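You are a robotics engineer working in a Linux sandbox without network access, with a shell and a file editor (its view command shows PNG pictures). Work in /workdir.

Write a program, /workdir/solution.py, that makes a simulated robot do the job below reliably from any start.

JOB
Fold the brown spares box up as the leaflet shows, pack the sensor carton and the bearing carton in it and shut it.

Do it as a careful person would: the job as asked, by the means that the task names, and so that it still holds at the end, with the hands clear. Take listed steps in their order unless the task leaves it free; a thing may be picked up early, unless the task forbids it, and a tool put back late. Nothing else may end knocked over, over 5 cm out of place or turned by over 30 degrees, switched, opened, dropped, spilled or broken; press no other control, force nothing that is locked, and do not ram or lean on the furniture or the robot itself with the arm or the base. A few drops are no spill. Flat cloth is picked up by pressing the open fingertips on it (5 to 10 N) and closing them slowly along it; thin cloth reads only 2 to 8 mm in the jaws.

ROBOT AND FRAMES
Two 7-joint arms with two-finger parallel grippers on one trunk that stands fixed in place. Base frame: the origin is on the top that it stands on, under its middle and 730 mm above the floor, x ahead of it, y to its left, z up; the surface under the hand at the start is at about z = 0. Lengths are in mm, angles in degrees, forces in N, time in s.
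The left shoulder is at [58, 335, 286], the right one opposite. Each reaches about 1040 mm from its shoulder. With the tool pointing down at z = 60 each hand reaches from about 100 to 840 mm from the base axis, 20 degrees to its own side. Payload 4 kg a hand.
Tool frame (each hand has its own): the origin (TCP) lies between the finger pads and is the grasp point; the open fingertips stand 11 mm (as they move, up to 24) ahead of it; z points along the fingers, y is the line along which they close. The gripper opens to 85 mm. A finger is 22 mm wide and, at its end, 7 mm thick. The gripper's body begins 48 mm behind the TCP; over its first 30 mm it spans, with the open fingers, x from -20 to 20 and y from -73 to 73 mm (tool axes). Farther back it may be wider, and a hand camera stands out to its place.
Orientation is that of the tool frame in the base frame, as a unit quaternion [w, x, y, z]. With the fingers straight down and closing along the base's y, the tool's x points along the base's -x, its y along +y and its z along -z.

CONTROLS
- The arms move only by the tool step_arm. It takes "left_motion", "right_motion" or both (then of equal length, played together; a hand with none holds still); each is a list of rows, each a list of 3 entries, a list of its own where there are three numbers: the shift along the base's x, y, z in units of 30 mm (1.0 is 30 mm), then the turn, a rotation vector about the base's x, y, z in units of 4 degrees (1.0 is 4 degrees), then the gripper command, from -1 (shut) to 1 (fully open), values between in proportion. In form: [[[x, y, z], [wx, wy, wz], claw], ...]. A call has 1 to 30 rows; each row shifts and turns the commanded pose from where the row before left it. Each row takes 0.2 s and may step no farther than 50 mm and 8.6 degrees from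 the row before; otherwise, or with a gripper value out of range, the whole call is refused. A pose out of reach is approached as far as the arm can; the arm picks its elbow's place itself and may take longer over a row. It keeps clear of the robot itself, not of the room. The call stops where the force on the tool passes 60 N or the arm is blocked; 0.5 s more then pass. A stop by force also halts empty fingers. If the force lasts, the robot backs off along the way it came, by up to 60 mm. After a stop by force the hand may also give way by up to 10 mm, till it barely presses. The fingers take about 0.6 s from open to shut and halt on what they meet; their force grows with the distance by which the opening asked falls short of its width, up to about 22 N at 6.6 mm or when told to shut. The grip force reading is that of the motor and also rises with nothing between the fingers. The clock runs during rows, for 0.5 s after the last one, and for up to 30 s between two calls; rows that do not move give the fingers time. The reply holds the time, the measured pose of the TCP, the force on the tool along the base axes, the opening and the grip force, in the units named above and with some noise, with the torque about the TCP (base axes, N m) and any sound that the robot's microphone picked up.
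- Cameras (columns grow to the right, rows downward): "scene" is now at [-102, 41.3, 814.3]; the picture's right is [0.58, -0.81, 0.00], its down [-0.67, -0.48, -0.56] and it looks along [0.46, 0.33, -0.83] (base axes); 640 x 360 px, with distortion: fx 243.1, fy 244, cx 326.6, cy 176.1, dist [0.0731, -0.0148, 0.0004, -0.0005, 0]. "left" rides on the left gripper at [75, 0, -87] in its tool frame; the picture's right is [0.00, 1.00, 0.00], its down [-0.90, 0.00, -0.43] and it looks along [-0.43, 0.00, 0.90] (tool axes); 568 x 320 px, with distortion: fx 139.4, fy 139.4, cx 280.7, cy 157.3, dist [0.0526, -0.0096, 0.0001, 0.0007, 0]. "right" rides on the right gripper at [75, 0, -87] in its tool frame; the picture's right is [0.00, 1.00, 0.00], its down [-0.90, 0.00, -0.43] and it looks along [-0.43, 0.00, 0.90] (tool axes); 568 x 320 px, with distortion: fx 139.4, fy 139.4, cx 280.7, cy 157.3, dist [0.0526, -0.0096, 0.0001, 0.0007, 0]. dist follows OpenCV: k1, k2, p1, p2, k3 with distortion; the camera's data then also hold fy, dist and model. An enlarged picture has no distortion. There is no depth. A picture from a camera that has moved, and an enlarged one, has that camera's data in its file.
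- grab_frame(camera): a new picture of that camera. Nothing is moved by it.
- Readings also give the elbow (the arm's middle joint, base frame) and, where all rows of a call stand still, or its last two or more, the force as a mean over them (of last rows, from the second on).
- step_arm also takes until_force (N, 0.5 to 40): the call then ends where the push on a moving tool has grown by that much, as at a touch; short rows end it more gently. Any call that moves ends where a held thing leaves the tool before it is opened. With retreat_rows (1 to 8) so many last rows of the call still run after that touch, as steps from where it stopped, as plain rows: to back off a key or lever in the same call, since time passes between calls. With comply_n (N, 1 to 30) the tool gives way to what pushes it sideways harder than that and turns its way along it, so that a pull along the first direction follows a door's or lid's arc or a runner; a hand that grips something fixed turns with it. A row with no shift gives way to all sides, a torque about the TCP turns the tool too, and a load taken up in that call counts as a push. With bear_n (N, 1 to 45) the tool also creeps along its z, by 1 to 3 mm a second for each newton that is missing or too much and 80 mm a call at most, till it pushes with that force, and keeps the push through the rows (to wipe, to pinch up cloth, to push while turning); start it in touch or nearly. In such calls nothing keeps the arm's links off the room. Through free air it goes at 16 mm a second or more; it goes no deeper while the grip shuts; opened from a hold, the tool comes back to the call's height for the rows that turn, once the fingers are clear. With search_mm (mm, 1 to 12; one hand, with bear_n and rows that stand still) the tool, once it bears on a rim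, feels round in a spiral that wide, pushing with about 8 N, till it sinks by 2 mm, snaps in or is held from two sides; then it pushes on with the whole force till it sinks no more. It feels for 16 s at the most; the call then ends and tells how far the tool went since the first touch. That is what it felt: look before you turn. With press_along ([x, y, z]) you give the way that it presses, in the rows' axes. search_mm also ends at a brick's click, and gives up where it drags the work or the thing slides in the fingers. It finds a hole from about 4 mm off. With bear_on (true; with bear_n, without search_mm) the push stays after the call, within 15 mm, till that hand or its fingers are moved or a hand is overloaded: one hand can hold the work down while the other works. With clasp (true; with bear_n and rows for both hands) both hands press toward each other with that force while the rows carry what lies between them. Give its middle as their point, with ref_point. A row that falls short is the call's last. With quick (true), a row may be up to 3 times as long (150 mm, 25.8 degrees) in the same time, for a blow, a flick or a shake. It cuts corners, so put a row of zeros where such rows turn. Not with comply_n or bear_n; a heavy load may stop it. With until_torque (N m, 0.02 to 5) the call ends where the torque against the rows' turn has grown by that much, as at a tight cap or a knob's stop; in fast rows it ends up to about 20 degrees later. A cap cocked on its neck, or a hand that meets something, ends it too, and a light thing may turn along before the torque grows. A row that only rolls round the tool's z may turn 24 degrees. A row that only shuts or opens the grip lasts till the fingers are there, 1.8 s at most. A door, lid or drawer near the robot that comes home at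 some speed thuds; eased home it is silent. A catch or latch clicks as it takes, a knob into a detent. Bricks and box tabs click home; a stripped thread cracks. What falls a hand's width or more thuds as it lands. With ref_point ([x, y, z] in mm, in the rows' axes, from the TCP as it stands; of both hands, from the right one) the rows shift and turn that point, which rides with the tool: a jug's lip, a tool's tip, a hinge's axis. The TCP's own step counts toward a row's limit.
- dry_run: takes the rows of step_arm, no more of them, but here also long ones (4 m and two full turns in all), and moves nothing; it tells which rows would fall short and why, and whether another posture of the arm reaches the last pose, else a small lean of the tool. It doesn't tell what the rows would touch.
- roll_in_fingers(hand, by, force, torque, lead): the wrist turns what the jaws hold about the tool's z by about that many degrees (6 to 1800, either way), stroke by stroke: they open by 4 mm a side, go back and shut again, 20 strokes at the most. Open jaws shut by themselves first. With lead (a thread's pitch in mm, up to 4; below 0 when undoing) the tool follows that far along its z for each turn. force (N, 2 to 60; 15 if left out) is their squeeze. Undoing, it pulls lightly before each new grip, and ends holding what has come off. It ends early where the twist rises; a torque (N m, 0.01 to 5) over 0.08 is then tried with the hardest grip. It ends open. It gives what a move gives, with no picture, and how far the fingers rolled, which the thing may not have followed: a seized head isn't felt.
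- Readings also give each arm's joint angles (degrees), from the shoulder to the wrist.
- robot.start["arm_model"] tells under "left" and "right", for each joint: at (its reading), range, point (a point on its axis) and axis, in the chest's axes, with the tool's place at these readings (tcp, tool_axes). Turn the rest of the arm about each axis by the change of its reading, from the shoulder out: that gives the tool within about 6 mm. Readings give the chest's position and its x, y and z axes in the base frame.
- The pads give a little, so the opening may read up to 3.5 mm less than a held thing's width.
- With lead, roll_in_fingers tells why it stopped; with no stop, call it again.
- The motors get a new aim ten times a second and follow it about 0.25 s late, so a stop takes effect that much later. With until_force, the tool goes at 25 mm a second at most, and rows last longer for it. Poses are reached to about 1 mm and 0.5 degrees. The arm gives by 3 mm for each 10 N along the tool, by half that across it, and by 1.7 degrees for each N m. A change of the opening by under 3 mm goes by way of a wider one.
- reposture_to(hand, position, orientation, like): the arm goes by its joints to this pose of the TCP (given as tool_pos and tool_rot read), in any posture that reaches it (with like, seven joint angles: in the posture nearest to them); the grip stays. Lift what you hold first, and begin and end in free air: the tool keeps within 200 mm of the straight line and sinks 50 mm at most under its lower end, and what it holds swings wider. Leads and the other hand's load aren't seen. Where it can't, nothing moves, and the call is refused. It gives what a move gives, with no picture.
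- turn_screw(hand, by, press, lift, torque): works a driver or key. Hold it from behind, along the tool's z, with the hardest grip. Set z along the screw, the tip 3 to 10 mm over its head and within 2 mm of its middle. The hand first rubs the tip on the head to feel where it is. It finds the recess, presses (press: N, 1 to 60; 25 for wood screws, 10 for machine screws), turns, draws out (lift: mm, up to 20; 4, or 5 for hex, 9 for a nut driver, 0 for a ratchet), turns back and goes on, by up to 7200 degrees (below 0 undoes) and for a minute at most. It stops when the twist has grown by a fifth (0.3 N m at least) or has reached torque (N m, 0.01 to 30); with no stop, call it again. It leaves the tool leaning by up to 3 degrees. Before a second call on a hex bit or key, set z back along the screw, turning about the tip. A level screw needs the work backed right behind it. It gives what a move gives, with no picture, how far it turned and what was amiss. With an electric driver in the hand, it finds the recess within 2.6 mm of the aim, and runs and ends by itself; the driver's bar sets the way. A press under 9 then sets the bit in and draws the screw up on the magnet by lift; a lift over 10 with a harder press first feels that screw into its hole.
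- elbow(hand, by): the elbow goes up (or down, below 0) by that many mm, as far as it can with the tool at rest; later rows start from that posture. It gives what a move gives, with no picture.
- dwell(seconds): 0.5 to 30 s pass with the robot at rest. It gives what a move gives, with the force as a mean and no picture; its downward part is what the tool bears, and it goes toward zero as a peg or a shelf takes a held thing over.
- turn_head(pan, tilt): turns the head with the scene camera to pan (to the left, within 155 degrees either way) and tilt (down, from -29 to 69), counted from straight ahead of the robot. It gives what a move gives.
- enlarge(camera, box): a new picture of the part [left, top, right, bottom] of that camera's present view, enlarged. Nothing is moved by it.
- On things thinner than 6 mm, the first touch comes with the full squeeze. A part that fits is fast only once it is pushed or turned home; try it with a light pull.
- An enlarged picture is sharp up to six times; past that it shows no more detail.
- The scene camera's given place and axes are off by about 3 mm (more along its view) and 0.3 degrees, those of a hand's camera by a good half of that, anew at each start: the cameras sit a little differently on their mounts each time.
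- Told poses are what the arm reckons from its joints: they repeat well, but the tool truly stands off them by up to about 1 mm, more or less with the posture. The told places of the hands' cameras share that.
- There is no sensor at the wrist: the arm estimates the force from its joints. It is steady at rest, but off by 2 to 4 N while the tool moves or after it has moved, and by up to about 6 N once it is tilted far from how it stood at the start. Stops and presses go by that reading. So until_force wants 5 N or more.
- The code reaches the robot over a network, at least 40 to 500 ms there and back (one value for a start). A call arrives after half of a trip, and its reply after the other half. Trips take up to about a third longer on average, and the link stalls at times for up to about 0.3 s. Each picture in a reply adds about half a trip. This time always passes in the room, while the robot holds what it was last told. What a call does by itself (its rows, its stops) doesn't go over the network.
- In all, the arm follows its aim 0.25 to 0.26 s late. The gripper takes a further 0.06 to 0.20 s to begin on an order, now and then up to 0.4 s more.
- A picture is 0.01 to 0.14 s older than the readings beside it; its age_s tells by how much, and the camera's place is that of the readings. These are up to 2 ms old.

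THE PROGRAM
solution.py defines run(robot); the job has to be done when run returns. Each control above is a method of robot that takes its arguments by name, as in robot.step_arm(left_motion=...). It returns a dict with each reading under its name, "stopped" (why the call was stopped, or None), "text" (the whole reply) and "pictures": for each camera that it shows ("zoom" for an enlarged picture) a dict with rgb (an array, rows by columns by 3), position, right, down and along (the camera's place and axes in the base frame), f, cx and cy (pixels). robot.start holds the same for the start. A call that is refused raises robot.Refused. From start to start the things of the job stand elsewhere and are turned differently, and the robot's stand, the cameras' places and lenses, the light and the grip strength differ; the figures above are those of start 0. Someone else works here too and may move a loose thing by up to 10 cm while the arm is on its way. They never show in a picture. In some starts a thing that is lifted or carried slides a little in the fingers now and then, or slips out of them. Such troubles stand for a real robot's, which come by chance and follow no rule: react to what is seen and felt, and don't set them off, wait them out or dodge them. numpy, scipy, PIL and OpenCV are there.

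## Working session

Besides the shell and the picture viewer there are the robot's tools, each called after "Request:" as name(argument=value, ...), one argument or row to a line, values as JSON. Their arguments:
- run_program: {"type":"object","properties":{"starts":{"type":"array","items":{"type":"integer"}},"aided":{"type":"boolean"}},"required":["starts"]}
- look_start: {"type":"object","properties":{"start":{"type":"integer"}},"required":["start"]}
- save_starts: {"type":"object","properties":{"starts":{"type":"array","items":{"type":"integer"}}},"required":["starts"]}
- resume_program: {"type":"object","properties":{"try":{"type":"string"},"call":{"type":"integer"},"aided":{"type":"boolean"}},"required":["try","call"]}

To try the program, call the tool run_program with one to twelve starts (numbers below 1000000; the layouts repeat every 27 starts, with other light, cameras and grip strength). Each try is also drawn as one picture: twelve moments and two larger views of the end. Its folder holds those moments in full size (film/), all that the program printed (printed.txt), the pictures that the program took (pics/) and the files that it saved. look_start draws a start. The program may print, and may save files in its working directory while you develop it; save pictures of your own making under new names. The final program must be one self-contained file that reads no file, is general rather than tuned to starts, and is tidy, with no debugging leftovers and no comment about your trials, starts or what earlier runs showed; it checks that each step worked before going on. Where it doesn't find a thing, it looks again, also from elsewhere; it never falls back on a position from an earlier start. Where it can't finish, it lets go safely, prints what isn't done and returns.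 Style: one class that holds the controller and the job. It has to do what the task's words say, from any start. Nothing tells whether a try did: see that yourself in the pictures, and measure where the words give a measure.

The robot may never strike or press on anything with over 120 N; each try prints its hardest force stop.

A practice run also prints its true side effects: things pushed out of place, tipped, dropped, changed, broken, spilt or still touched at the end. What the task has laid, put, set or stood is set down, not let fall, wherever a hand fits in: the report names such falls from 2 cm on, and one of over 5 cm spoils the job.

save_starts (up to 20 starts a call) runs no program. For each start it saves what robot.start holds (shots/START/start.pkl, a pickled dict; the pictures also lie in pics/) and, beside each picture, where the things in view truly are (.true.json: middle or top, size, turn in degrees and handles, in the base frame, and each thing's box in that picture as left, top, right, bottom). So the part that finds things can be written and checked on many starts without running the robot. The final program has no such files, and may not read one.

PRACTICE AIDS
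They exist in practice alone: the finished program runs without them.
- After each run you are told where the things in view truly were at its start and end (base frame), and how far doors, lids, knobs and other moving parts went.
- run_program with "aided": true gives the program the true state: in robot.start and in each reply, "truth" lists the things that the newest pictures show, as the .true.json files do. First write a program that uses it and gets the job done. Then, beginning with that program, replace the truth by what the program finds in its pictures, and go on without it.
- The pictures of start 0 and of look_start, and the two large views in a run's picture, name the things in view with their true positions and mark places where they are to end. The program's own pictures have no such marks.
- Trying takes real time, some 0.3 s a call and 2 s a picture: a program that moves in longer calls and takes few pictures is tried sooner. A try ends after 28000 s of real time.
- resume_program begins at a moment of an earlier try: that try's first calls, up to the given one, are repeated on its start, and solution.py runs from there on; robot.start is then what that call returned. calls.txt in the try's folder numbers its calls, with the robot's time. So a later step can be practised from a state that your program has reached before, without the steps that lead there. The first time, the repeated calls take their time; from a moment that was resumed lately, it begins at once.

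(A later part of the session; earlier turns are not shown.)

Request:
run_program(
  starts=[123],
)

```text
start 123: the program ran to its end; ended at 12 s after 6 calls; force stops 0; side effects: none; picture: runs/066_start123/film.png
truly, at the start (base frame, mm): brown spares box middle [353.0, 336.0, 2.0], turned -157.0 degrees; sensor carton middle [363.0, 630.0, 10.0], turned 30.0 degrees; brown spares box inside top [354.0, 335.0, 3.0], turned -157.0 degrees; bearing carton middle [222.0, 619.0, 10.0], turned -157.0 degrees; orange t-shirt middle [315.0, -52.0, 13.0], its own corners (two of the hem, then the upper outer ends) [[484.0, 114.0, 16.0], [492.0, -227.0, 8.0], [273.0, -180.0, 1.0], [175.0, 136.0, 5.0]], the middle of its top edge [212.0, -144.0, 2.0], 55% lying open; brown spares box lid flap middle [452.0, 100.0, 4.0], turned to -0.0 degrees (shut 90.0, open 0.0); brown spares box right lid wing middle [330.0, 133.0, 3.0], turned to 0.0 degrees (shut 90.0, open 0.0); yellow plug middle [204.0, 845.0, 6.0], turned -90.0 degrees; brown spares box lid middle [421.0, 175.0, 3.0], turned to 0.3 degrees (shut 90.0, open 0.0); blue plug middle [249.0, 835.0, 6.0], turned -90.0 degrees; grey plug middle [159.0, 832.0, 6.0], turned 90.0 degrees; green plug middle [114.0, 841.0, 6.0], turned -90.0 degrees; brown spares box right back ear middle [286.0, 211.0, 2.0], turned to -0.0 degrees (shut 90.0, open 0.0); brown spares box back wall middle [388.0, 253.0, 2.0], turned to 0.5 degrees (shut 90.0, open 0.0); brown spares box left lid wing middle [514.0, 210.0, 3.0], turned to -0.0 degrees (shut 90.0, open 0.0); brown spares box left back ear middle [489.0, 296.0, 2.0], turned to -0.0 degrees (shut 90.0, open 0.0)
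truly, at the end (base frame, mm): brown spares box middle [353.0, 336.0, 2.0], turned -157.0 degrees; sensor carton middle [363.0, 630.0, 10.0], turned 30.0 degrees; brown spares box inside top [354.0, 335.0, 3.0], turned -157.0 degrees; bearing carton middle [222.0, 619.0, 10.0], turned -157.0 degrees; brown spares box right lid wing middle [330.0, 133.0, 3.0], turned to 0.0 degrees (shut 90.0, open 0.0); brown spares box inner wall middle [298.0, 469.0, 2.0], turned to 0.0 degrees (shut 90.0, open 0.0); brown spares box wall top middle [308.0, 444.0, 2.0], turned to 0.0 degrees (shut 90.0, open 0.0); brown spares box front wall middle [318.0, 420.0, 2.0], turned to -0.0 degrees (shut 90.0, open 0.0); brown spares box right back ear middle [286.0, 211.0, 2.0], turned to -0.0 degrees (shut 90.0, open 0.0); brown spares box left front ear middle [419.0, 464.0, 2.0], turned to 0.0 degrees (shut 90.0, open 0.0)
truly, parts that move: brown spares box lid flap turns from 90 (shut) to 0 (open) degrees: -0 at the start, -0 to -0 on the way, -0 at the end; brown spares box right lid wing turns from 90 (shut) to 0 (open) degrees: 0 at the start, 0 to 0 on the way, 0 at the end; brown spares box lid turns from 90 (shut) to 0 (open) degrees: 0.3 at the start, 0.3 to 0.3 on the way, 0.3 at the end; brown spares box right back ear turns from 90 (shut) to 0 (open) degrees: -0 at the start, -0 to -0 on the way, -0 at the end; brown spares box back wall turns from 90 (shut) to 0 (open) degrees: 0.5 at the start, 0.5 to 0.5 on the way, 0.5 at the end; brown spares box left lid wing turns from 90 (shut) to 0 (open) degrees: -0 at the start, -0 to -0 on the way, -0 at the end; brown spares box left back ear turns from 90 (shut) to 0 (open) degrees: -0 at the start, -0 to -0 on the way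, -0 at the end; brown spares box inner wall turns from 90 (shut) to 0 (open) degrees: 0 at the start, 0 to 0 on the way, 0 at the end
Stopped: the blank is caught in something that would be dragged along. Not done: lay the blank straight, fold the sides up, fold the front ears in, roll the front wall in, fold the back ears in, crease the wings and the flap, raise the back wall, pack the sensor carton, pack the bearing carton, shut the lid.
```

```bash
cd /workdir && cat dev/parts/c_job.py | sed -n 1,420p
```

```text
class BoxPacker:
    """The controller of the two arms and the job. A goal is (TCP, tool axes, opening); None keeps a part."""

    def __init__(self, robot):
        self.robot = robot
        self.reading = robot.start
        self.aim = {hand: self.measured(hand) for hand in HANDS}
        self.opening = {hand: float(np.clip(self.reading[f'{hand}_gripper_width'], 0, OPEN)) for hand in HANDS}
        self.pressing = None            # the hand that bears on the box
        self.pin = None                 # where and how it does
        self.carrying = None            # the carton in the left hand
        self.heard = ''
        self.camera_offset = {hand: np.zeros(3) for hand in HANDS}
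        self.balances = {hand: [] for hand in HANDS}
        self.box = None                 # x, y, yaw
        self.angles = {name: 0.0 for name in PANELS}
        self.table_edge = None
        self.cartons = {}               # name: x, y, yaw where it was last seen
        self.room = None

    def run(self):
        steps = [('lay the blank straight', self.lay_blank),
                 ('fold the sides up', self.fold_sides),
                 ('fold the front ears in', self.fold_front_ears),
                 ('roll the front wall in', self.fold_front),
                 ('fold the back ears in', self.fold_back_ears),
                 ('crease the wings and the flap', self.crease_lid),
                 ('raise the back wall', self.raise_back_wall),
                 *((f'pack the {name}', lambda name=name: self.pack(name)) for name in CARTONS),
                 ('shut the lid', self.shut)]
        for index, (_, step) in enumerate(steps):
            try:
                step()
            except (RuntimeError, self.robot.Refused) as trouble:
                self.let_go()
                print(f'Stopped: {trouble}. Not done: {", ".join(name for name, _ in steps[index:])}.')
                return
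        print('The box is folded, packed and shut.')

    # ------------------------------------------------------------ controller

    def call(self, control, **arguments):
        reply = getattr(self.robot, control)(**arguments)
        if 'left_tool_pos' in reply:
            self.reading = reply
        self.heard += ''.join(line for line in reply['text'].splitlines() if line.startswith('heard'))
        return reply

    def measured(self, hand):
        w, x, y, z = self.reading[f'{hand}_tool_rot']
        return np.array(self.reading[f'{hand}_tool_pos']), Rotation.from_quat([x, y, z, w]).as_matrix()

    def width(self, hand):
        return self.reading[f'{hand}_gripper_width']

    def force(self, hand):
        """The force on the tool along the box's axes."""
        return np.array(self.reading[f'{hand}_force']) @ turn(UP, self.box[2])

    def tip(self, hand, contact):
        """Where a point of the tool is in the box frame."""
        position, axes = self.measured(hand)
        return unplace(self.box, position + axes @ contact)

    def at(self, point, axes, contact=None, opening=None):
        """As touching(), with the point and the axes in the box frame."""
        return touching(place(self.box, point), turn(UP, self.box[2]) @ axes, contact, opening)

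    def waypoints(self, hand, path, step, twist):
        """The path in full goals that lie step mm and twist degrees apart at most."""
        way = [(*self.aim[hand], self.opening[hand])]
        for goal in path:
            start, start_axes, _ = way[-1]
            end, end_axes, opening = (old if new is None else new for old, new in zip(way[-1], goal))
            spin = Rotation.from_matrix(end_axes @ start_axes.T).as_rotvec(degrees=True)
            count = int(np.ceil(max(1, np.linalg.norm(end - start) / step, np.linalg.norm(spin) / twist) - 1e-6))
            way += [(start + (end - start) * share, turn(spin, share) @ start_axes, opening)
                    for share in np.arange(1, count + 1) / count]
        return way[1:]

    def row_to(self, hand, position, axes, opening):
        shift = position - self.aim[hand][0]
        spin = Rotation.from_matrix(axes @ self.aim[hand][1].T).as_rotvec(degrees=True)
        self.aim[hand], self.opening[hand] = (position, axes), opening
        return [(shift / 30).tolist(), (spin / 4).tolist(), float(2 * opening / OPEN - 1)]

    def move(self, paths, step=45, twist=8.3, **options):
        """Plays the hands' paths together. False if a push or the arm's reach cut them short."""
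        ways = {hand: self.waypoints(hand, path, step, twist) for hand, path in paths.items()}
        count = max(map(len, ways.values()))
        ways = {hand: way + way[-1:] * (count - len(way)) for hand, way in ways.items()}
        for first in range(0, count, 30):
            rows = {f'{hand}_motion': [self.row_to(hand, *goal) for goal in way[first:first + 30]]
                    for hand, way in ways.items()}
            reply = self.call('step_arm', **rows, **options)
            if reply['stopped'] or 'is now the measured one' in reply['text'] or 'out of reach' in reply['text']:
                self.aim.update({hand: self.measured(hand) for hand in ways})
                slip = re.search(r'row (\d+).*left the tool', reply['text'])
                rest = {hand: way[first + int(slip[1]) - 1:] for hand, way in ways.items()} if slip else None
                return bool(slip) and not self.carrying and self.move(rest, step, twist, **options)
        return True

    def go(self, hand, *path, **options):
        return self.move({hand: path}, **options)

    def shift(self, hand, by, **options):
        """Moves the hand along the box's axes."""
        return self.go(hand, (self.aim[hand][0] + turn(UP, self.box[2]) @ by, None, None), **options)

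    def grip(self, hand, opening):
        self.go(hand, *[(None, None, opening)] * 4)

    def wait(self, seconds):
        self.call('dwell', seconds=seconds)

    def jaws_stay_wider(self, hand, width):
        if self.width(hand) > width:
            self.wait(1)
        return self.width(hand) > width

    def route(self, hand, goal, height):
        """Up to a height, across, and down to the goal, never turning the camera past the arm's own column."""
        (start, start_axes), (end, end_axes, opening) = self.aim[hand], goal
        ends = []
        for position, axes in ((start, start_axes), (end, end_axes)):
            outward = azimuth(position - SHOULDER[hand])
            camera, lean = camera_and_lean(axes)
            ends.append(np.array([*position[:2], max(position[2], height), outward + wrap(camera - outward), *lean]))
        change = ends[1] - ends[0]
        count = int(np.ceil(max(1, np.linalg.norm(change[:3]) / 44, np.linalg.norm(change[3:]) / 8)))
        across = [(way[:3], attitude(way[3], way[4:]), opening) for way in np.linspace(*ends, count + 1)[1:]]
        return [(ends[0][:3], None, None)] * int(start[2] < height) + across + [goal] * int(end[2] < height)

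    def travel(self, goals, height=100):
        """Takes the hands through free air to their goals, stepping aside if the robot is in its own way."""
        if self.pressing in goals:
            self.release()
        for _ in range(3):
            if self.move({hand: self.route(hand, goal, height) for hand, goal in goals.items()}):
                return
            if 'out of reach' not in self.reading['text'] or min(self.aim[hand][0][2] for hand in goals) < 70:
                break
            self.move({hand: [(self.aim[hand][0] + [30, 50 * SIGN[hand], 0], None, None)] for hand in goals})
        raise RuntimeError(f'the {" and the ".join(goals)} hand could not get to its place')

    def perch(self, goals, height):
        """Travels to places to look from. Up there the left shoulder may turn back to front, which is then undone."""
        self.travel(goals, height)
        twist = self.reading['left_joint angles'][0] + azimuth(self.aim['left'][0] - SHOULDER['left'])
        if 'left' in goals and abs(wrap(twist)) > 50:
            self.travel({'left': (FREE_SPOT, attitude(0), 0)}, FREE_SPOT[2])
            with suppress(self.robot.Refused):
                self.call('reposture_to', hand='left', position=FREE_SPOT.tolist(), orientation=[0, 1, 0, 0],
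                          like=USUAL_POSTURE)
            self.aim['left'] = self.measured('left')
            self.travel({'left': goals['left']}, FREE_SPOT[2])

    def stroke(self, tracks):
        """Presses the fingertips on the first point of their tracks and draws them along the rest."""
        paths = {hand: [pressing_on(hand, point) for point in track] for hand, track in tracks.items()}
        self.travel({hand: (path[0][0] + 15 * UP, *path[0][1:]) for hand, path in paths.items()})
        if self.move({hand: path[:1] for hand, path in paths.items()}, step=4):
            self.move({hand: path[1:] for hand, path in paths.items()})

    def bear(self, hand, force):
        """Presses down and keeps the push up while the other hand works."""
        self.call('step_arm', **{f'{hand}_motion': [self.row_to(hand, *self.aim[hand], self.opening[hand])] * 3},
                  bear_n=force, bear_on=True, press_along=[0, 0, -1])
        self.pressing = hand

    def bearing(self):
        """Whether that push still lasts. An overload of either hand ends it."""
        return self.force(self.pressing)[2] > 15

    def release(self, by=(0, 0, 44)):
        hand, self.pressing = self.pressing, None
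        self.aim[hand] = self.measured(hand)
        self.shift(hand, by)
        self.aim[hand] = self.measured(hand)

    def let_go(self):
        """Sets down what is held and takes both hands up."""
        try:
            if self.carrying:
                self.shift('left', [0, 0, -self.aim['left'][0][2]], step=5, until_force=7)
            for hand in HANDS:
                self.aim[hand] = self.measured(hand)
                if self.width(hand) > 1.5:
                    self.grip(hand, min(OPEN, self.width(hand) + 15))
                self.go(hand, (self.aim[hand][0] + 100 * UP, None, None), step=20)
        except self.robot.Refused:
            print('The hands could not be taken clear.')

    # --------------------------------------------------------------- looking

    def view(self, camera):
        picture = self.call('grab_frame', camera=camera)['pictures'][camera]
        return make_view(picture, self.camera_offset[camera], self.balances[camera])

    def close_view(self, camera, whole, point, radius):
        """An enlarged view of what lies within a radius of a point."""
        focal_length = np.linalg.norm(np.cross(whole.matrix[0], whole.axes[2]))
        half = radius * focal_length / np.linalg.norm(point - whole.position)
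        frame = np.clip(project(whole, point) + [[-half], [half]], 0, whole.card.shape[::-1])
        picture = self.call('enlarge', camera=camera, box=frame.astype(int).ravel().tolist())['pictures']['zoom']
        return make_view(picture, self.camera_offset[camera], self.balances[camera])

    def fit(self, views, guesses=({},)):
        """Measures the box and takes the guess at its hinges that best explains the views. None if it isn't there."""
        results = [fit_box(views, self.box, {**self.angles, **guess}) for guess in guesses]
        choice = np.argmax([sum(np.nansum(silhouette(view, result.pose, result.angles) * (view.card - 0.5))
                                for view in views) for result in results])
        if results[choice].share < 0.55:
            return None
        self.box, self.angles = results[choice].pose, {**self.angles, **guesses[choice]}
        return results[choice]

    def search(self, views, area, yaws, guesses=({},)):
        """Looks for the box all over an area."""
        last = self.box
        x, y, yaw = search_box(views, self.angles, area, yaws, 12)
        self.box = search_box(views, self.angles, (x - 12, x + 12, y - 12, y + 12), yaw + np.arange(-6, 7, 1.5), 3)
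        result = self.fit(views, guesses)
        if not result:
            self.box = last
        return result

    def look(self, hand, guesses=({},), height=150):
        """Measures the box from that hand's side. The hand ends out of the other one's way."""
        for u, v, rise in ((0, 0, 0), (25, -50, 50), (10, 20, 100)):
            spot = [SIGN[hand] * (155 + u) - 35, self.box[0] - 335 + v, height + rise]
            self.perch({hand: self.at(spot, attitude(0), [0, 0, 0], 0)}, height)
            views = [self.view(hand)]
            x, y, yaw = self.box
            result = self.fit(views, guesses) or self.search(
                views, (x - 132, x + 132, y - 132, y + 132), yaw + np.arange(-36, 37, 6), guesses)
            if result:
                return result
        raise RuntimeError('the box is not where it should be, or not in the shape it should have')

    def survey(self):
        """Finds the flat blank, the table's edge and the things to keep away from."""
        for x, y, height in ((320, 300, 340), (370, 240, 380), (280, 360, 300)):
            self.perch({hand: (np.array([x, y + 180. * SIGN[hand], height]), attitude(0), 0) for hand in HANDS}, 150)
            views = [self.view(hand) for hand in HANDS]
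            self.table_edge = self.table_edge or find_table_edge(views)
            if self.table_edge and (self.box is not None and self.fit(views)
                                    or self.search(views, (120, 520, 20, 580), np.arange(0, 360, 6))):
                close = self.close_view('left', views[0], np.array([290, 520, 0]), 240)
                cartons = {name: find_carton(close, name) for name in CARTONS}
                self.cartons.update({name: carton.pose for name, carton in cartons.items() if carton})
                self.room = map_room(views, self.table_edge, self.cartons)
                if len(self.cartons) == len(CARTONS):
                    return
        if self.room is None:
            raise RuntimeError('the flat blank or the edge of the table is not to be seen')

    def calibrate(self, hand):
        """Finds how the hand's camera sits on its mount, from views of the blank a quarter turn apart."""
        self.travel({OTHER[hand]: self.at([-260 * SIGN[hand], 0, 200], attitude(0), [0, 0, 0], 0)})
        views = []
        for camera in (-180, -90, 0) if hand == 'left' else (90, -90, 0):
            self.travel({hand: self.at([0, 10, 150], attitude(camera), [0, 0, 0], 0)})
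            views.append(self.view(hand))
        result = fit_box(views, self.box, self.angles, play=2)
        if result.share > 0.55:
            self.camera_offset[hand] += result.offset
        self.look(hand)

    # -------------------------------------------------------- moving the box

    def crowding(self, poses, outline, margin):
        """For each pose, how badly the outline runs into other things."""
        return (np.fmax(0, margin - sample(self.room, map_cells(place(poses, outline)))) ** 2).sum(1) / 100

    def best_place(self, usual, x_range, wrists, margin=42):
        """The pose nearest to the usual one with room all round and the wrists' extreme places within reach."""
        poses = np.stack(np.meshgrid(np.arange(x_range[0], x_range[1] + 1, 5), usual[1] + np.arange(-120, 121, 5),
                                     usual[2] + np.arange(-12, 16, 3)), -1).reshape(-1, 3)
        cost = (((poses - usual) / [30, 30, 6]) ** 2).sum(1) + self.crowding(poses, footprint(self.angles, 0), margin)
        for hand, point in wrists:
            wrist = place(poses, [[*point, 0]])[:, 0, :2]
            radius = {name: np.linalg.norm(wrist - SHOULDER[name][:2], axis=1) for name in HANDS}
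            lacks = [WRIST_NEAREST - radius[hand], radius[hand] - WRIST_FARTHEST,
                     COLUMN_CLEARANCE - radius[OTHER[hand]], CLEAR_OF_MAST - wrist[:, 0]]
            cost += (np.maximum(0, lacks) ** 2).sum(0)
        return poses[cost.argmin()]

    def plan_drag(self, goal):
        """Poses along a curve to the goal that sweeps the blank past the other things."""
        share = np.linspace(0, 1, 25)[:, None]
        straight = self.box + share * [*(goal - self.box)[:2], wrap(goal[2] - self.box[2])]
        outline = footprint(self.angles, 0)

        def cost(poses):
            overhang = np.maximum(0, poses[:, 0] + 65 - self.table_edge).sum()
            return self.crowding(poses, outline, 12).sum() + 10 * overhang + abs(poses - straight).max() / 10

        return min((straight + 4 * share * (1 - share) * bulge
                    for bulge in table_grid(-60, 60, -75, 75, 15).reshape(-1, 3)), key=cost)

    def drag(self, poses):
        """Slides the blank a part of the way under two fingertips. These go farther, since they slip on it."""
        self.box = poses[abs(poses[:, 2] - poses[0, 2]) <= 24][-1]
        change = (self.box - poses[0]) * DRAG_GAIN
        start = np.array([*poses[0, :2], -change[2] / 2])
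        count = int(max(np.hypot(*change[:2]), 2 * abs(change[2])) // 6) + 2
        self.stroke({hand: [place(pose, [0, 105 * sign, CARD]) for pose in np.linspace(start, start + change, count)]
                     for hand, sign in SIGN.items()})

    def lay_blank(self):
        """Brings the blank between the arms, with its front panels jutting over the table's edge."""
        for _ in range(18):
            self.survey()
            if self.crowding(self.box[None], footprint(self.angles, 0), -25)[0]:
                raise RuntimeError('the blank is caught in something that would be dragged along')
            x = max(350, self.table_edge - 125)
            goal = self.best_place((x, 250, 90), (x, x), [('left', (10, -346))])
            if (abs(self.box - goal)[:2] < (6, 8)).all() and abs(wrap(self.box[2] - goal[2])) < 4:
                self.box[2] = wrap(self.box[2])
                self.calibrate('left')
                self.calibrate('right')
                return
            self.drag(self.plan_drag(goal))
        raise RuntimeError('the blank does not follow the fingers')

    def hold(self, hand, u, v, lean=None, camera=0):
        """Pins the box down with one fingertip. The other hand measures it before and after."""
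        self.pin = u, v, lean, camera
        axes = attitude(camera, (20 * SIGN[hand], 0) if lean is None else lean)
        for _ in range(3):
            self.look(OTHER[hand])
            self.travel({hand: self.at([u, v, 12], axes, opening=0)})
            self.bear(hand, 28)
            self.look(OTHER[hand])
            if self.pinned():
                return
            self.look(hand)
        raise RuntimeError('the box could not be pinned down')

    def pinned(self):
        return self.bearing() and np.linalg.norm(self.tip(self.pressing, SHUT_TIPS) - [*self.pin[:2], 5]) < 10

    def keep_hold(self):
        """Pins the box down anew if the push has ended or the box has slid under the fingertip."""
        hand = self.pressing
        if not self.pinned():
            self.look(hand)
            self.hold(hand, *self.pin)

    def pinch(self, u=20):
        """Takes the front wall between the left fingers. False unless it is as thick as a rolled wall."""
        self.travel({'left': self.at([u, -63, 28], attitude(0, (10, 0)), opening=30)}, 90)
        self.grip('left', 0)
        self.box[:2] += (turn(UP, self.box[2]) @ V)[:2] * (self.tip('left', [0, 0, 0])[1] + 63)
        return 7 < self.width('left') < 12.5

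    def unpinch(self):
        self.grip('left', 30)
        self.shift('left', [0, 0, 44])

    def slide_to(self, goal):
        """Slides the box by its front wall, which the left hand keeps hold of."""
        self.look('right')
        for _ in range(3):
            self.look('left')
            if self.pinch():
                position, axes = self.aim['left']
                end = place(goal, unplace(self.box, position)), turn(UP, goal[2] - self.box[2]) @ axes, None
                if self.go('left', end, step=10, twist=3):
                    self.box = np.array(goal, float)
                    self.look('right')
                    if np.linalg.norm(self.box - goal) < 6:
                        return
            self.unpinch()
        raise RuntimeError('the box could not be moved by its front wall')

    # --------------------------------------------------------------- folding

    def bite(self, hand, hinge, outward, length, axes):
        """Lifts a flat panel by the friction of a finger on its edge. Gives how far out the edge was felt."""
        contact = toe(axes, outward)

        def on_table(distance, height=-1.2):
            return self.at(hinge + outward * distance + UP * height, axes, contact, 0)

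        self.travel({hand: on_table(length + 9, 8)})
        for deeper in range(3):
            self.go(hand, on_table(length + 8), on_table(length + 2), on_table(length - 7 - deeper), step=4)
            felt = (self.tip(hand, contact) - hinge) @ outward + CARD / 2 - length
            self.go(hand, *[on_table(felt + length * cos(angle) - 8.5 - deeper + angle / 12, length * sin(angle) - 1.2)
                            for angle in (*np.arange(0, 20, 1.5), *np.arange(20, 36, 3))], step=5)
            lifted = self.force(hand) @ outward > 3.5
            if lifted:
                self.wait(1)
            self.shift(hand, outward * (length * (1 - cos(35)) + 10), step=15)
            if lifted:
                return felt
            self.go(hand, on_table(length + 9, 8))
        return None

    def sweep(self, hand, hinge, outward, length, axes, end):
        """Pushes a lifted panel over to an angle and holds it there till the crease has set."""
        contact = toe(axes, outward)

        def ray(angle):
            return outward * cos(angle) + UP * sin(angle)

        def behind(angle):
            lean = np.interp(angle, [25, 80], [0, 20])
            overlap = np.interp(angle, [45, 90, 110, 140], [length * sin(12), length / 3, length / 3, 9])
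            point = (hinge + UP * CARD / 2 + length * ray(angle) + CARD / 2 * ray(angle - 90)
                     - overlap * ray(max(angle, 90 - lean)) - outward * np.interp(angle, [12, 60], [3.5, 0]))
            return self.at(point, turn(np.cross(UP, outward), lean) @ axes, contact)

        self.travel({hand: self.at(hinge + outward * (length + 9) + UP * 8, axes, contact, 0)},
                    0 if self.aim[hand][0][2] < 80 else 100)
        self.go(hand, self.at(hinge + outward * (length + 8) - UP * 1.2, axes, contact), step=3)
        if self.bearing():
            self.go(hand, *map(behind, (*range(12, 40, 4), *np.linspace(40, min(end, 135), 14))), step=8)
```

```bash
cd /workdir && cat dev/parts/c_job.py | sed -n 420,900p
```

```text
            self.go(hand, *map(behind, (*range(12, 40, 4), *np.linspace(40, min(end, 135), 14))), step=8)
        if self.bearing():
            self.go(hand, *map(behind, range(142, end + 1, 7)), step=3)
            self.wait(5)
            self.go(hand, *map(behind, np.linspace(end, min(105, end - 45), 5)), step=15)
        self.shift(hand, outward * 35 + UP * 10, step=15)

    def fold(self, hand, name, middle, length, axes, end, folded):
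        """Folds a panel that lies on the table. Folded tells where the hinges then come to rest."""
        hinge, outward = np.array([*middle, 0.]), PANELS[name][2]
        for attempt in range(5):
            self.keep_hold()
            felt = self.bite(hand, hinge, outward, length, axes) if self.angles[name] < 25 else 0
            if felt is not None or attempt:
                self.sweep(hand, hinge + outward * (felt or 0), outward, length, axes, end)
            self.look(hand, [{name: 0}, {name: 30}, folded])
            if self.angles[name] == folded[name]:
                return
        raise RuntimeError(f'the {name} does not stay up')

    def fold_sides(self):
        """Each side is bent right over, so that it springs back to upright. That splays its ears."""
        for hand, sign in SIGN.items():
            self.hold(OTHER[hand], -32 * sign, 0)
            self.fold(hand, f'{hand} side', (86.3 * sign, 0), 48, attitude(0), 170,
                      {f'{hand} side': 94, f'{hand} front ear': -43, f'{hand} back ear': -43})

    def fold_ear(self, hand, end, height, lean):
        """Sweeps an ear round the corner of its side and well past square."""
        name = f'{hand} {end} ear'
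        out, ahead = U * SIGN[hand], PANELS[name][2]

        def behind(angle):
            along, normal = ahead * cos(angle) - out * sin(angle), out * cos(angle) + ahead * sin(angle)
            gap = CARD / 2 + 8 * abs(sin(angle)) + 10 * abs(cos(angle))
            point = out * 86.3 + ahead * 63 + UP * height + along * 30 + normal * gap
            return self.at(point, attitude(0, lean), opening=0)

        for _ in range(3):
            self.keep_hold()
            self.travel({hand: behind(-65)}, 85)
            self.go(hand, *map(behind, range(-50, 141, 10)), step=10)
            self.wait(4)
            self.go(hand, *map(behind, range(140, 59, -20)), (behind(60)[0] + 55 * UP, None, None), step=15)
            self.look(hand, [{name: angle} for angle in (-43, 84)])
            if self.angles[name] == 84:
                self.angles[f'{hand} side'] = 90
                return
        raise RuntimeError(f'the {name} does not stay in')

    def square_side(self, hand):
        """Pushes a side in till its front ear lies on the floor of the box."""
        sign = SIGN[hand]

        def outside(angle):
            return self.at([sign * (87.8 + 34 * cos(angle)), -20, 35], attitude(0, (5 * sign, 0)),
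                           [-FINGER_HALF_WIDTH * sign, 0, finger_length(0)], 0)

        self.travel({hand: outside(62)}, 85)
        self.go(hand, outside(93), outside(93), outside(62), step=4)

    def fold_front_ears(self):
        for hand in reversed(HANDS):
            if self.pressing != OTHER[hand]:
                self.hold(OTHER[hand], -32 * SIGN[hand], 0)
            self.fold_ear(hand, 'front', 8, (7 * SIGN[hand], -7))
            self.square_side(hand)

    def roll_front(self):
        """One fingertip rolls the three front panels up and over while the other keeps the wall upright.

        It clings to the card, so it goes round the last hinge at one distance. False if the card got past it.
        """
        def jaws(v, z, lean, opening):
            axes = attitude(0, (0, -lean))
            return self.at([10, v, z], axes, [0, np.sign(axes[1, 1]) * opening / 2, finger_length(opening)], opening)

        self.travel({'left': jaws(-181, 25, 27, 50)})
        self.go('left', jaws(-181, -22, 27, 50), jaws(-158, -22, 31, 50), step=15)
        for way in FRONT_ROLL:
            self.go('left', jaws(*way), step=8, twist=3)
            if self.jaws_stay_wider('left', max(way[-1] + 8, 32)):
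                self.grip('left', 60)
                self.shift('left', [0, -10, 70], step=10)
                return False
        return True

    def lock_front(self):
        """Squeezes the wall while lifting it, so that its tabs clear the floor, then presses them home."""
        self.grip('left', 0)
        for _ in range(8):
            self.shift('left', [0, -0.9, 2])
            if self.width('left') < 11:
                break
        squeezed = self.width('left') < 12.5
        self.go('left', self.at([10, -63, 8], attitude(0)), step=2.5)
        self.grip('left', 25)
        self.shift('left', [0, 0, 60])
        if squeezed:
            self.travel({'left': self.at([10, -59, 58], attitude(0), opening=0)}, 0)
            self.go('left', *[self.at([10, -59, 40], attitude(0))] * 3, step=3)
            self.shift('left', [0, 0, 44])

    def fold_front(self):
        """Only its tabs keep the front wall rolled: without them it springs open."""
        self.hold('right', -10, 30, (-10, 20), 90)
        rolled = False
        for _ in range(5):
            self.keep_hold()
            self.heard = ''
            if rolled:
                self.travel({'left': self.at([10, -56, 11], attitude(0), opening=45)})
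            if rolled or self.roll_front():
                self.lock_front()
            self.look('left', [dict.fromkeys(FRONT_ROLLED, 0), FRONT_SPRUNG, FRONT_ROLLED])
            stayed, rolled = rolled, FRONT_ROLLED.items() <= self.angles.items()
            if rolled and (stayed or 'click' in self.heard):
                return
        raise RuntimeError('the tabs of the front wall do not hold')

    def fold_back_ears(self):
        wrists = [('left', (115, 69)), ('left', (110, 50)), ('right', (-60, 345))]
        self.slide_to(self.best_place((400, 245, 92), (self.table_edge - 125, self.table_edge - 55), wrists))
        self.unpinch()
        for hand in reversed(HANDS):
            self.hold(OTHER[hand], -32 * SIGN[hand], -15)
            self.fold_ear(hand, 'back', 14, (10, -8) if hand == 'left' else (-7, 7))

    def crease_lid(self):
        """The flap is left short of square: its spring against the front wall keeps the lid shut."""
        self.hold('right', -35, 150)
        self.fold('left', 'left wing', (82, 172), 40, attitude(0, (0, -18)), 177, {'left wing': 101})
        self.hold('left', 25, 135, (15, -15))
        self.fold('right', 'right wing', (-82, 185), 40, attitude(0), 177, {'right wing': 101})
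        self.hold('left', -25, 140, (20, -20))
        self.fold('right', 'flap', (-30, 238), 39, attitude(90, (-8, 0)), 115, {'flap': 61})

    def lift_lid(self):
        """Breaks the back wall's crease by lifting lid and wall as one, held by a wing."""
        axes = turn(V, 7) @ attitude(90, (0, 35))
        hinge, wing = np.array([-82, 66.5, CARD / 2]), turn(V, 7) @ [0, 108, 31]

        def on_wing(angle, back=0, opening=None):
            swing = turn(U, angle)
            return self.at(hinge + swing @ (wing - axes[:, 2] * back), swing @ axes, [0, 0, 0], opening)

        self.travel({'right': on_wing(0, 45, 36)}, 110)
        self.go('right', on_wing(0), step=15)
        self.grip('right', 0)
        lifted = self.width('right') > 1.5 and self.go('right', *map(on_wing, range(3, 60, 3)))
        if lifted:
            self.wait(3)
        self.grip('right', 30)
        position, tool = self.aim['right']
        self.go('right', (position - 45 * tool[:, 2], None, None))

    def behind_lid(self, wall):
        """The right finger under the lid's far edge, with the lid in line with the back wall."""
        axes = attitude(90, (-10, np.interp(wall, [10, 45], [19, 25])))
        point = on_lid(-30, wall, 0, 124.5) - 25 * np.array([0, sin(25), cos(25)])
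        if wall == 0:
            point = [-30, 251, 8]
        return self.at(point, axes, toe(axes, V), 0)

    def against_lid(self, wall, lid, along, lean=25, share=0, opening=0):
        """The right finger on the lid's outside. With share the hand turns from side-on to closing along V."""
        axes = attitude(90 - 90 * share, (12 * share - 12, lean))
        normal = np.array([0, sin(wall + lid), -cos(wall + lid)])
        facing = np.clip(20 * normal @ axes, -1, 1)
        contact = [-FINGER_HALF_WIDTH * facing[0], -(6 + opening / 2) * facing[1], finger_length(opening)]
        return self.at(on_lid(20 * share - 30, wall, lid, along), axes, contact, opening)

    def raise_back_wall(self):
        wrists = [('right', (-86, 358)), ('right', (20, 294))]
        self.slide_to(self.best_place((385, 255, 105), (self.table_edge - 135, self.table_edge - 70), wrists, 15))
        for _ in range(4):
            if not self.angles['back wall']:
                self.lift_lid()
            else:
                self.travel({'right': self.behind_lid(0)}, 170)
                self.go('right', *map(self.behind_lid, range(10, 66, 5)), step=10)
                self.go('right', *[self.against_lid(*way) for way in ((75, 5, 90), (85, 8, 75), (93, 12, 60))], step=8)
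                self.wait(5)
                self.go('right', self.against_lid(75, 0, 85), *map(self.behind_lid, range(60, 19, -10)), step=15)
            self.look('right', [{'back wall': angle} for angle in (0, 15, 25, 37, 45, 53)], 220)
            if self.angles['back wall'] > 30:
                self.unpinch()
                return
        raise RuntimeError('the back wall does not stay up')

    # --------------------------------------------------------------- packing

    def in_box(self, pose, margin):
        u, v, _ = unplace(self.box, np.array([pose[0], pose[1], 0]))
        return abs(u) < 85 + margin and abs(v) < 62 + margin

    def locate(self, name):
        """Measures a carton from straight above, after finding it from farther up if need be."""
        overviews = [(320, 480, 340), (330, 330, 280), (220, 600, 260), (400, 200, 280)]
        for _ in range(10):
            near = self.cartons.pop(name, None)
            if near is not None:
                outward = near[:2] - SHOULDER['left'][:2]
                spot = SHOULDER['left'][:2] + outward * max(1, 240 / np.linalg.norm(outward))
                axes = attitude(azimuth(outward), reachable_lean('left', spot - 20 * outward / np.linalg.norm(outward)))
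                self.travel({'left': touching([*spot, 245], axes, CAMERA, OPEN)}, 130)
                view = self.close_view('left', self.view('left'), np.array([*near[:2], 20]), 110)
            elif overviews:
                spot = np.array(overviews.pop(0), float)
                self.travel({'left': (spot, attitude(0), 0)}, 200)
                view = self.close_view('left', self.view('left'), spot * [1, 1, 0], 0.7 * spot[2])
            else:
                break
            carton = find_carton(view, name, CARD if near is not None and self.in_box(near, 0) else 0)
            if carton:
                self.cartons[name] = carton.pose
                if near is not None and carton.misfit < 9 and np.linalg.norm(carton.pose[:2] - near[:2]) < 15:
                    return carton.pose
        raise RuntimeError(f'the {name} is not to be seen')

    def draw_out(self, name, pose):
        """Slides a carton that is too near the arm's column to be gripped forward, alongside the box."""
        aside = max(pose[1] - SHOULDER['left'][1], 120)
        end = SHOULDER['left'][:2] + [np.sqrt((WRIST_NEAREST + 35) ** 2 - aside ** 2), aside]
        count = int(np.linalg.norm(end - pose[:2]) // 6) + 2
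        self.stroke({'left': [np.array([*point, CARTONS[name][2]]) for point in np.linspace(pose[:2], end, count)]})
        self.cartons[name] = np.array([*end, pose[2]])

    def pick(self, name, pose):
        """Grips a carton across its length. False if it has been moved or the grip missed."""
        length = CARTONS[name][0]
        outward = azimuth(pose[:2] - SHOULDER['left'][:2])
        axes, opening = attitude(outward + (pose[2] - outward) % 180 - 90), min(OPEN, length + 20)
        height = 5 + CARD * self.in_box(pose, 0)

        def over(rise):
            return touching([*pose[:2], height + rise], axes, [0, 0, finger_length(length - 6)], opening)

        self.travel({'left': over(55)}, 110)
        again = find_carton(self.close_view('left', self.view('left'), np.array([*pose[:2], 20]), 120), name)
        if again and np.linalg.norm((again.pose - pose)[:2]) > 12:
            self.cartons[name] = again.pose
            return False
        self.go('left', over(25), step=15)
        if self.go('left', over(0), step=5, until_force=10):
            self.grip('left', 0)
            if abs(self.width('left') - length + 1.5) < 5:
                self.carrying = name
                return True
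            self.grip('left', opening)
        self.shift('left', [0, 0, 60])
        return False

    def put(self, name):
        """Carries the carton low to the box, lifts it over the side and sets it down on the floor."""
        length, _, _, _, v = CARTONS[name]
        axes, level = attitude(-90), self.aim['left'][0][2]
        start = unplace(self.box, self.aim['left'][0])
        legs = [(self.at([0, v, level + 66], axes, [0, 0, 0]), level + 66)]
        if start[0] > 200:
            legs.insert(0, (self.at([195, np.clip(start[1], -40, 60), level + 36], axes, [0, 0, 0]), level + 36))
        for goal, height in legs:
            if not self.go('left', *self.route('left', goal, height), step=25) or self.width('left') < length - 10:
                break
        else:
            self.shift('left', [0, 0, -40], step=10)
            self.shift('left', [0, 0, -30], step=3, until_force=7)
        if self.width('left') > length - 10 and self.aim['left'][0][2] > level + 30:
            raise RuntimeError(f'the way of the {name} is blocked')
        self.grip('left', min(OPEN, length + 12))
        self.carrying = None
        self.shift('left', [0, 0, 70], step=20)

    def pack(self, name):
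        for _ in range(9):
            self.look('left', height=190)
            pose = self.locate(name)
            u, v, _ = unplace(self.box, carton_corners(name, pose)).T
            if abs(u).max() < 76 and -52 < v.min() and v.max() < 57:
                return
            if np.linalg.norm(pose[:2] - SHOULDER['left'][:2]) < WRIST_NEAREST:
                self.draw_out(name, pose)
            elif self.pick(name, pose):
                self.put(name)
                self.cartons[name] = self.measured('left')[0]
        raise RuntimeError(f'the {name} could not be set into the box')

    # -------------------------------------------------------------- shutting

    def astride(self, lid, back=0):
        """One right finger behind the back wall and the other on the lid."""
        slope = 90 - lid
        axes = attitude(0, (0, slope + np.degrees(np.arcsin((12 * cos(slope) - 1.5 * sin(slope)) / OPEN))))
        return self.at([-10, 68 + back, 38], axes, [0, OPEN / 2 * np.sign(axes[1, 1]), finger_length(OPEN)], OPEN)

    def on_flap(self, lid, flap, along=25, off=CARD / 2):
        """Both left fingertips on the outside of the flap."""
        slope = 90 + lid + flap
        point = on_lid(0, 90, lid, 124.5, 0) + turn(U, slope) @ [0, along, -off]
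        return self.at(point, attitude(-90, (0, -20)), OPEN_TIPS, OPEN)

    def lower_lid(self):
        """The left hand steadies the box while the right one stands the back wall up and tips the lid forward."""
        self.travel({'left': self.at([0, -61, 62], attitude(-90, (0, -35)), OPEN_TIPS, OPEN)})
        self.bear('left', 12)
        self.look('right', height=220)
        self.travel({'right': self.behind_lid(20)}, 220)
        self.go('right', *map(self.behind_lid, range(25, 66, 5)), step=12)
        self.go('right', *[self.against_lid(*way)
                           for way in ((80, 8, 85), (92, 15, 70), (92, 35, 65, 22), (92, 48, 65, 22))], step=7)
        self.go('right', *[self.against_lid(91, 48, 65, 22 + 8 * share, share) for share in np.linspace(0, 1, 13)])
        self.go('right', *[self.against_lid(91, 48, 65 + 20 * share, 30, 1, OPEN * share)
                           for share in np.linspace(0, 1, 9)])
        self.go('right', self.astride(52, 6), self.astride(54), step=6, twist=3)
        self.go('right', self.astride(62), twist=2)
        self.release([0, -35, 25])

    def tuck_flap(self):
        """The left hand bends the flap in behind the front wall, and the right one presses the lid home."""
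        self.go('left', self.on_flap(62, 55, off=25), self.on_flap(62, 55), step=12)
        self.go('left', *[self.on_flap(62, flap) for flap in range(60, 126, 5)], step=4)
        lids = np.linspace(63, 75, 7)
        self.move({'left': [self.on_flap(lid, 124, 22) for lid in lids], 'right': [self.astride(lid) for lid in lids]})
        self.shift('left', [0, -30, 15], step=6)
        self.shift('left', [40, -20, 60])
        for lid in (80, 85, 90):
            self.go('right', self.astride(lid), self.astride(lid), twist=2)
            if self.force('right')[2] > 15:
                break
        self.wait(5)
        self.go('right', self.astride(74), self.astride(74, 12), step=3, twist=2)
        self.shift('right', [0, 60, 130], step=15)

    def is_shut(self):
        """Looks at the lid from the side, where its slope shows against the table."""
        states = [{'back wall': 88, 'lid': 92, 'flap': 90, 'left wing': 90, 'right wing': 90}]
        states += [{'back wall': wall, 'lid': lid, 'flap': 60, 'left wing': 95, 'right wing': 95}
                   for wall, lid in ((87, 80), (84, 70), (75, 62), (62, 55), (52, 45), (50, 25), (45, 0))]
        self.look('right', states, 250)
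        self.travel({'left': self.at([170, 30, 160], attitude(-90), [0, 0, 0], 0)}, 160)
        result = self.fit([self.view('left')], states)
        return result and result.angles['back wall'] + result.angles['lid'] > 172

    def shut(self):
        for _ in range(3):
            self.look('left', height=220)
            self.lower_lid()
            self.tuck_flap()
            self.wait(3)
            if self.is_shut():
                return
        raise RuntimeError('the lid does not stay shut')


def run(robot):
    BoxPacker(robot).run()
```

View /workdir/runs/066_start123/film.png

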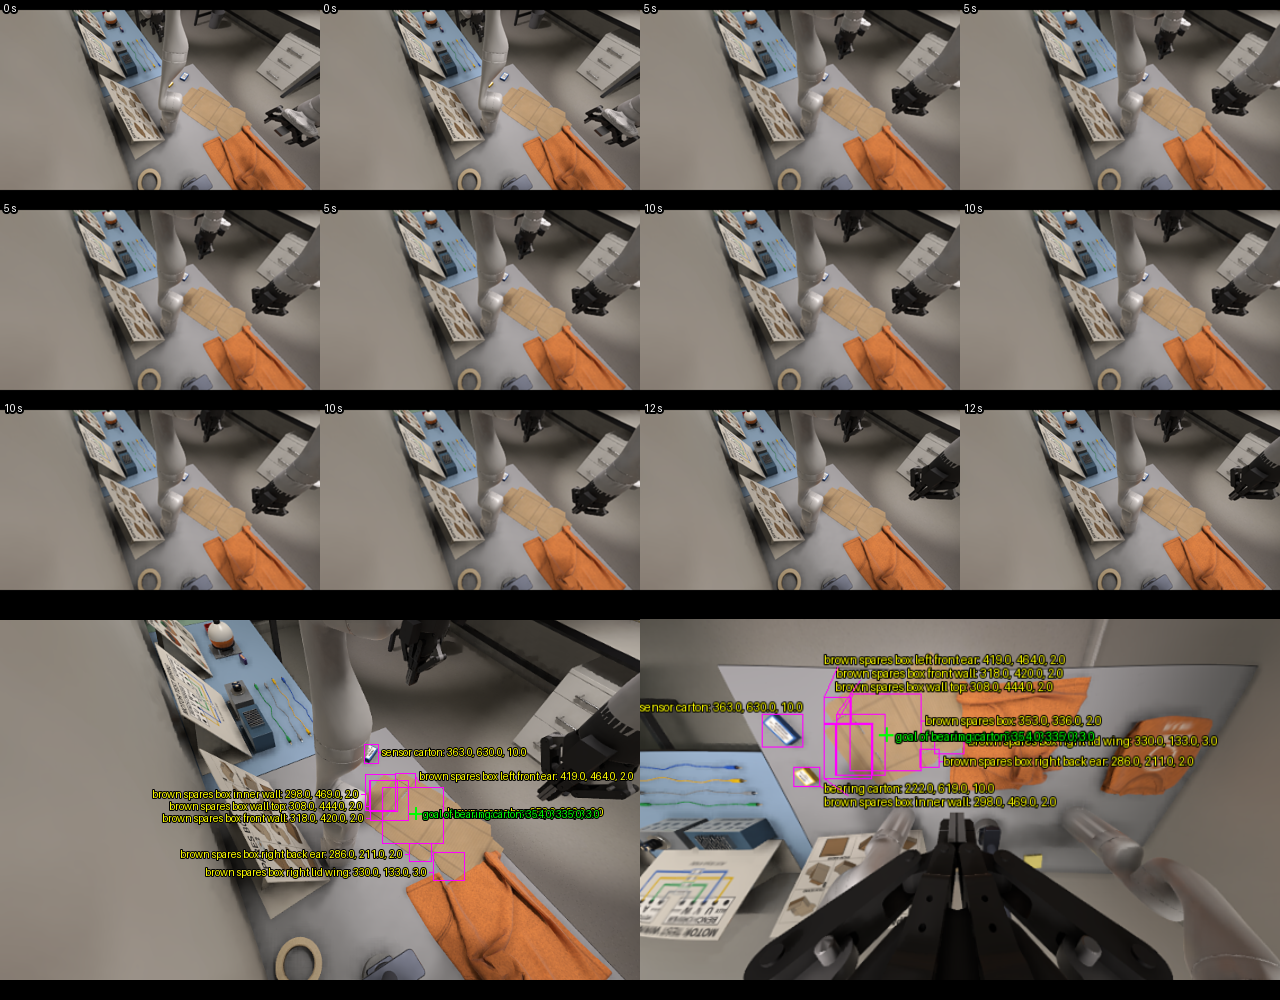

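```bash
cd /workdir && ls runs | grep -E "start(15|42|69|96|123)$"; cat dev/x_shirt.py; echo -----; cat dev/x_drag.py; echo ----; ls runs/066_start123 runs/066_start123/pics runs/066_start123/film
```

```text
034_start15
041_start15
042_start15
043_start15
044_start15
045_start15
052_start69
059_start15
066_start123


def RESUME(s):
    def shot(tag, pic=True):
        if pic: v = s.view('right'); s.close_view('right', v, place(s.box, [30, 250, 0]), 110)
        print(tag, 'F', s.reading['right_force'], s.reading['left_force'], 'w', s.width('right'), s.state(), s.T['orange t-shirt']['centre'], s.T[TRUE['flap']]['centre'])
    s.box = np.array([355, 336, -157.5]); s.opening = {'left': 0, 'right': 0}
    s.bear('left', 35); shot('before')
    for i, d in enumerate(((0, 0, 20), (0, -15, 10), (0, -15, 0), (0, -15, 0), (0, -15, 0), (0, -15, 0), (0, -15, 0), (0, -15, 0))):
        s.go('right', (s.aim['right'][0] + d, None, None), step=5); shot(d, i in (1, 4, 7))
-----


def RESUME(s):
    s.box = s.truepose(); s.opening = {h: 0 for h in HANDS}
    def trial(tag, pts, d, dyaw, lean=12, press=3, step=8, cam=90, parts=1):
        s.note(s.call('grab_frame', camera='right')); s.box = s.truepose(); p0 = s.box.copy(); n = parts * (int(max(np.hypot(*d), abs(dyaw) * 2) / step / parts - .01) + 1)
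        poses = np.linspace(p0, p0 + [*d, dyaw], n + 1); paths = {}
        P = sorted(pts, key=lambda p: -place(poses[n // 2], [*p, 0])[1])
        for h, p in zip(HANDS, P):
            paths[h] = []
            for q in place(poses, [[*p, 0]])[:, 0]:
                ax = attitude(cam, reachable_lean(h, q, [0, lean * SIGN[h]]))
                corner = 11 * abs(ax[2, 0]) + 6 * abs(ax[2, 1])
                paths[h].append(touching(q + UP * (CARD + corner - press), ax, opening=0))
        s.travel({h: (p[0][0] + 12 * UP, p[0][1], 0) for h, p in paths.items()}, 40); s.wait(0.5)
        f0 = {h: np.array(s.reading[h + '_force']) for h in HANDS}
        def F():
            e = s.truepose() - p0; e[2] = wrap(e[2])
            return f'{e} ' + ' '.join(f"F{np.array(s.reading[h + '_force']) - f0[h]} d{s.measured(h)[0] - s.aim[h][0]} r{Rotation.from_matrix(s.measured(h)[1] @ s.aim[h][1].T).as_rotvec(degrees=True)}" for h in HANDS)
        s.move({h: p[:1] for h, p in paths.items()}, step=4); print(tag, 'cmd', d, dyaw, '\n  ', F())
        k = n // parts
        for i in range(parts):
            s.move({h: p[1 + i * k:1 + (i + 1) * k] for h, p in paths.items()}); print('  ', F())
        s.move({h: [(s.aim[h][0] + 30 * UP, None, None)] for h in HANDS})
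        s.note(s.call('grab_frame', camera='right')); e = s.truepose() - p0; e[2] = wrap(e[2]); print('   got', e)
    S = [(112, 0), (-112, 0)]
    trial('shift parts', S, (0, 40), 0, parts=4, step=5)
    trial('shift slow', S, (0, -40), 0, step=1.5)
    trial('turn parts', S, (0, 0), 20, parts=4, step=5)
    trial('turn slow', S, (0, 0), -20, step=1.5)
    trial('x shift', S, (-30, 0), 0, step=4)
    trial('x shift hard', S, (30, 0), 0, step=4, press=8)
----
runs/066_start123:
calls.txt
film
film.png
pics
printed.txt
solution.py

runs/066_start123/film:
00_0s.png
01_0s.png
02_5s.png
03_5s.png
04_5s.png
05_5s.png
06_10s.png
07_10s.png
08_10s.png
09_10s.png
10_12s.png
11_12s.png

runs/066_start123/pics:
000_left.json
000_left.png
000_right.json
000_right.png
000_scene.json
000_scene.png
003_left.json
003_left.png
004_right.json
004_right.png
005_zoom.json
005_zoom.png
```

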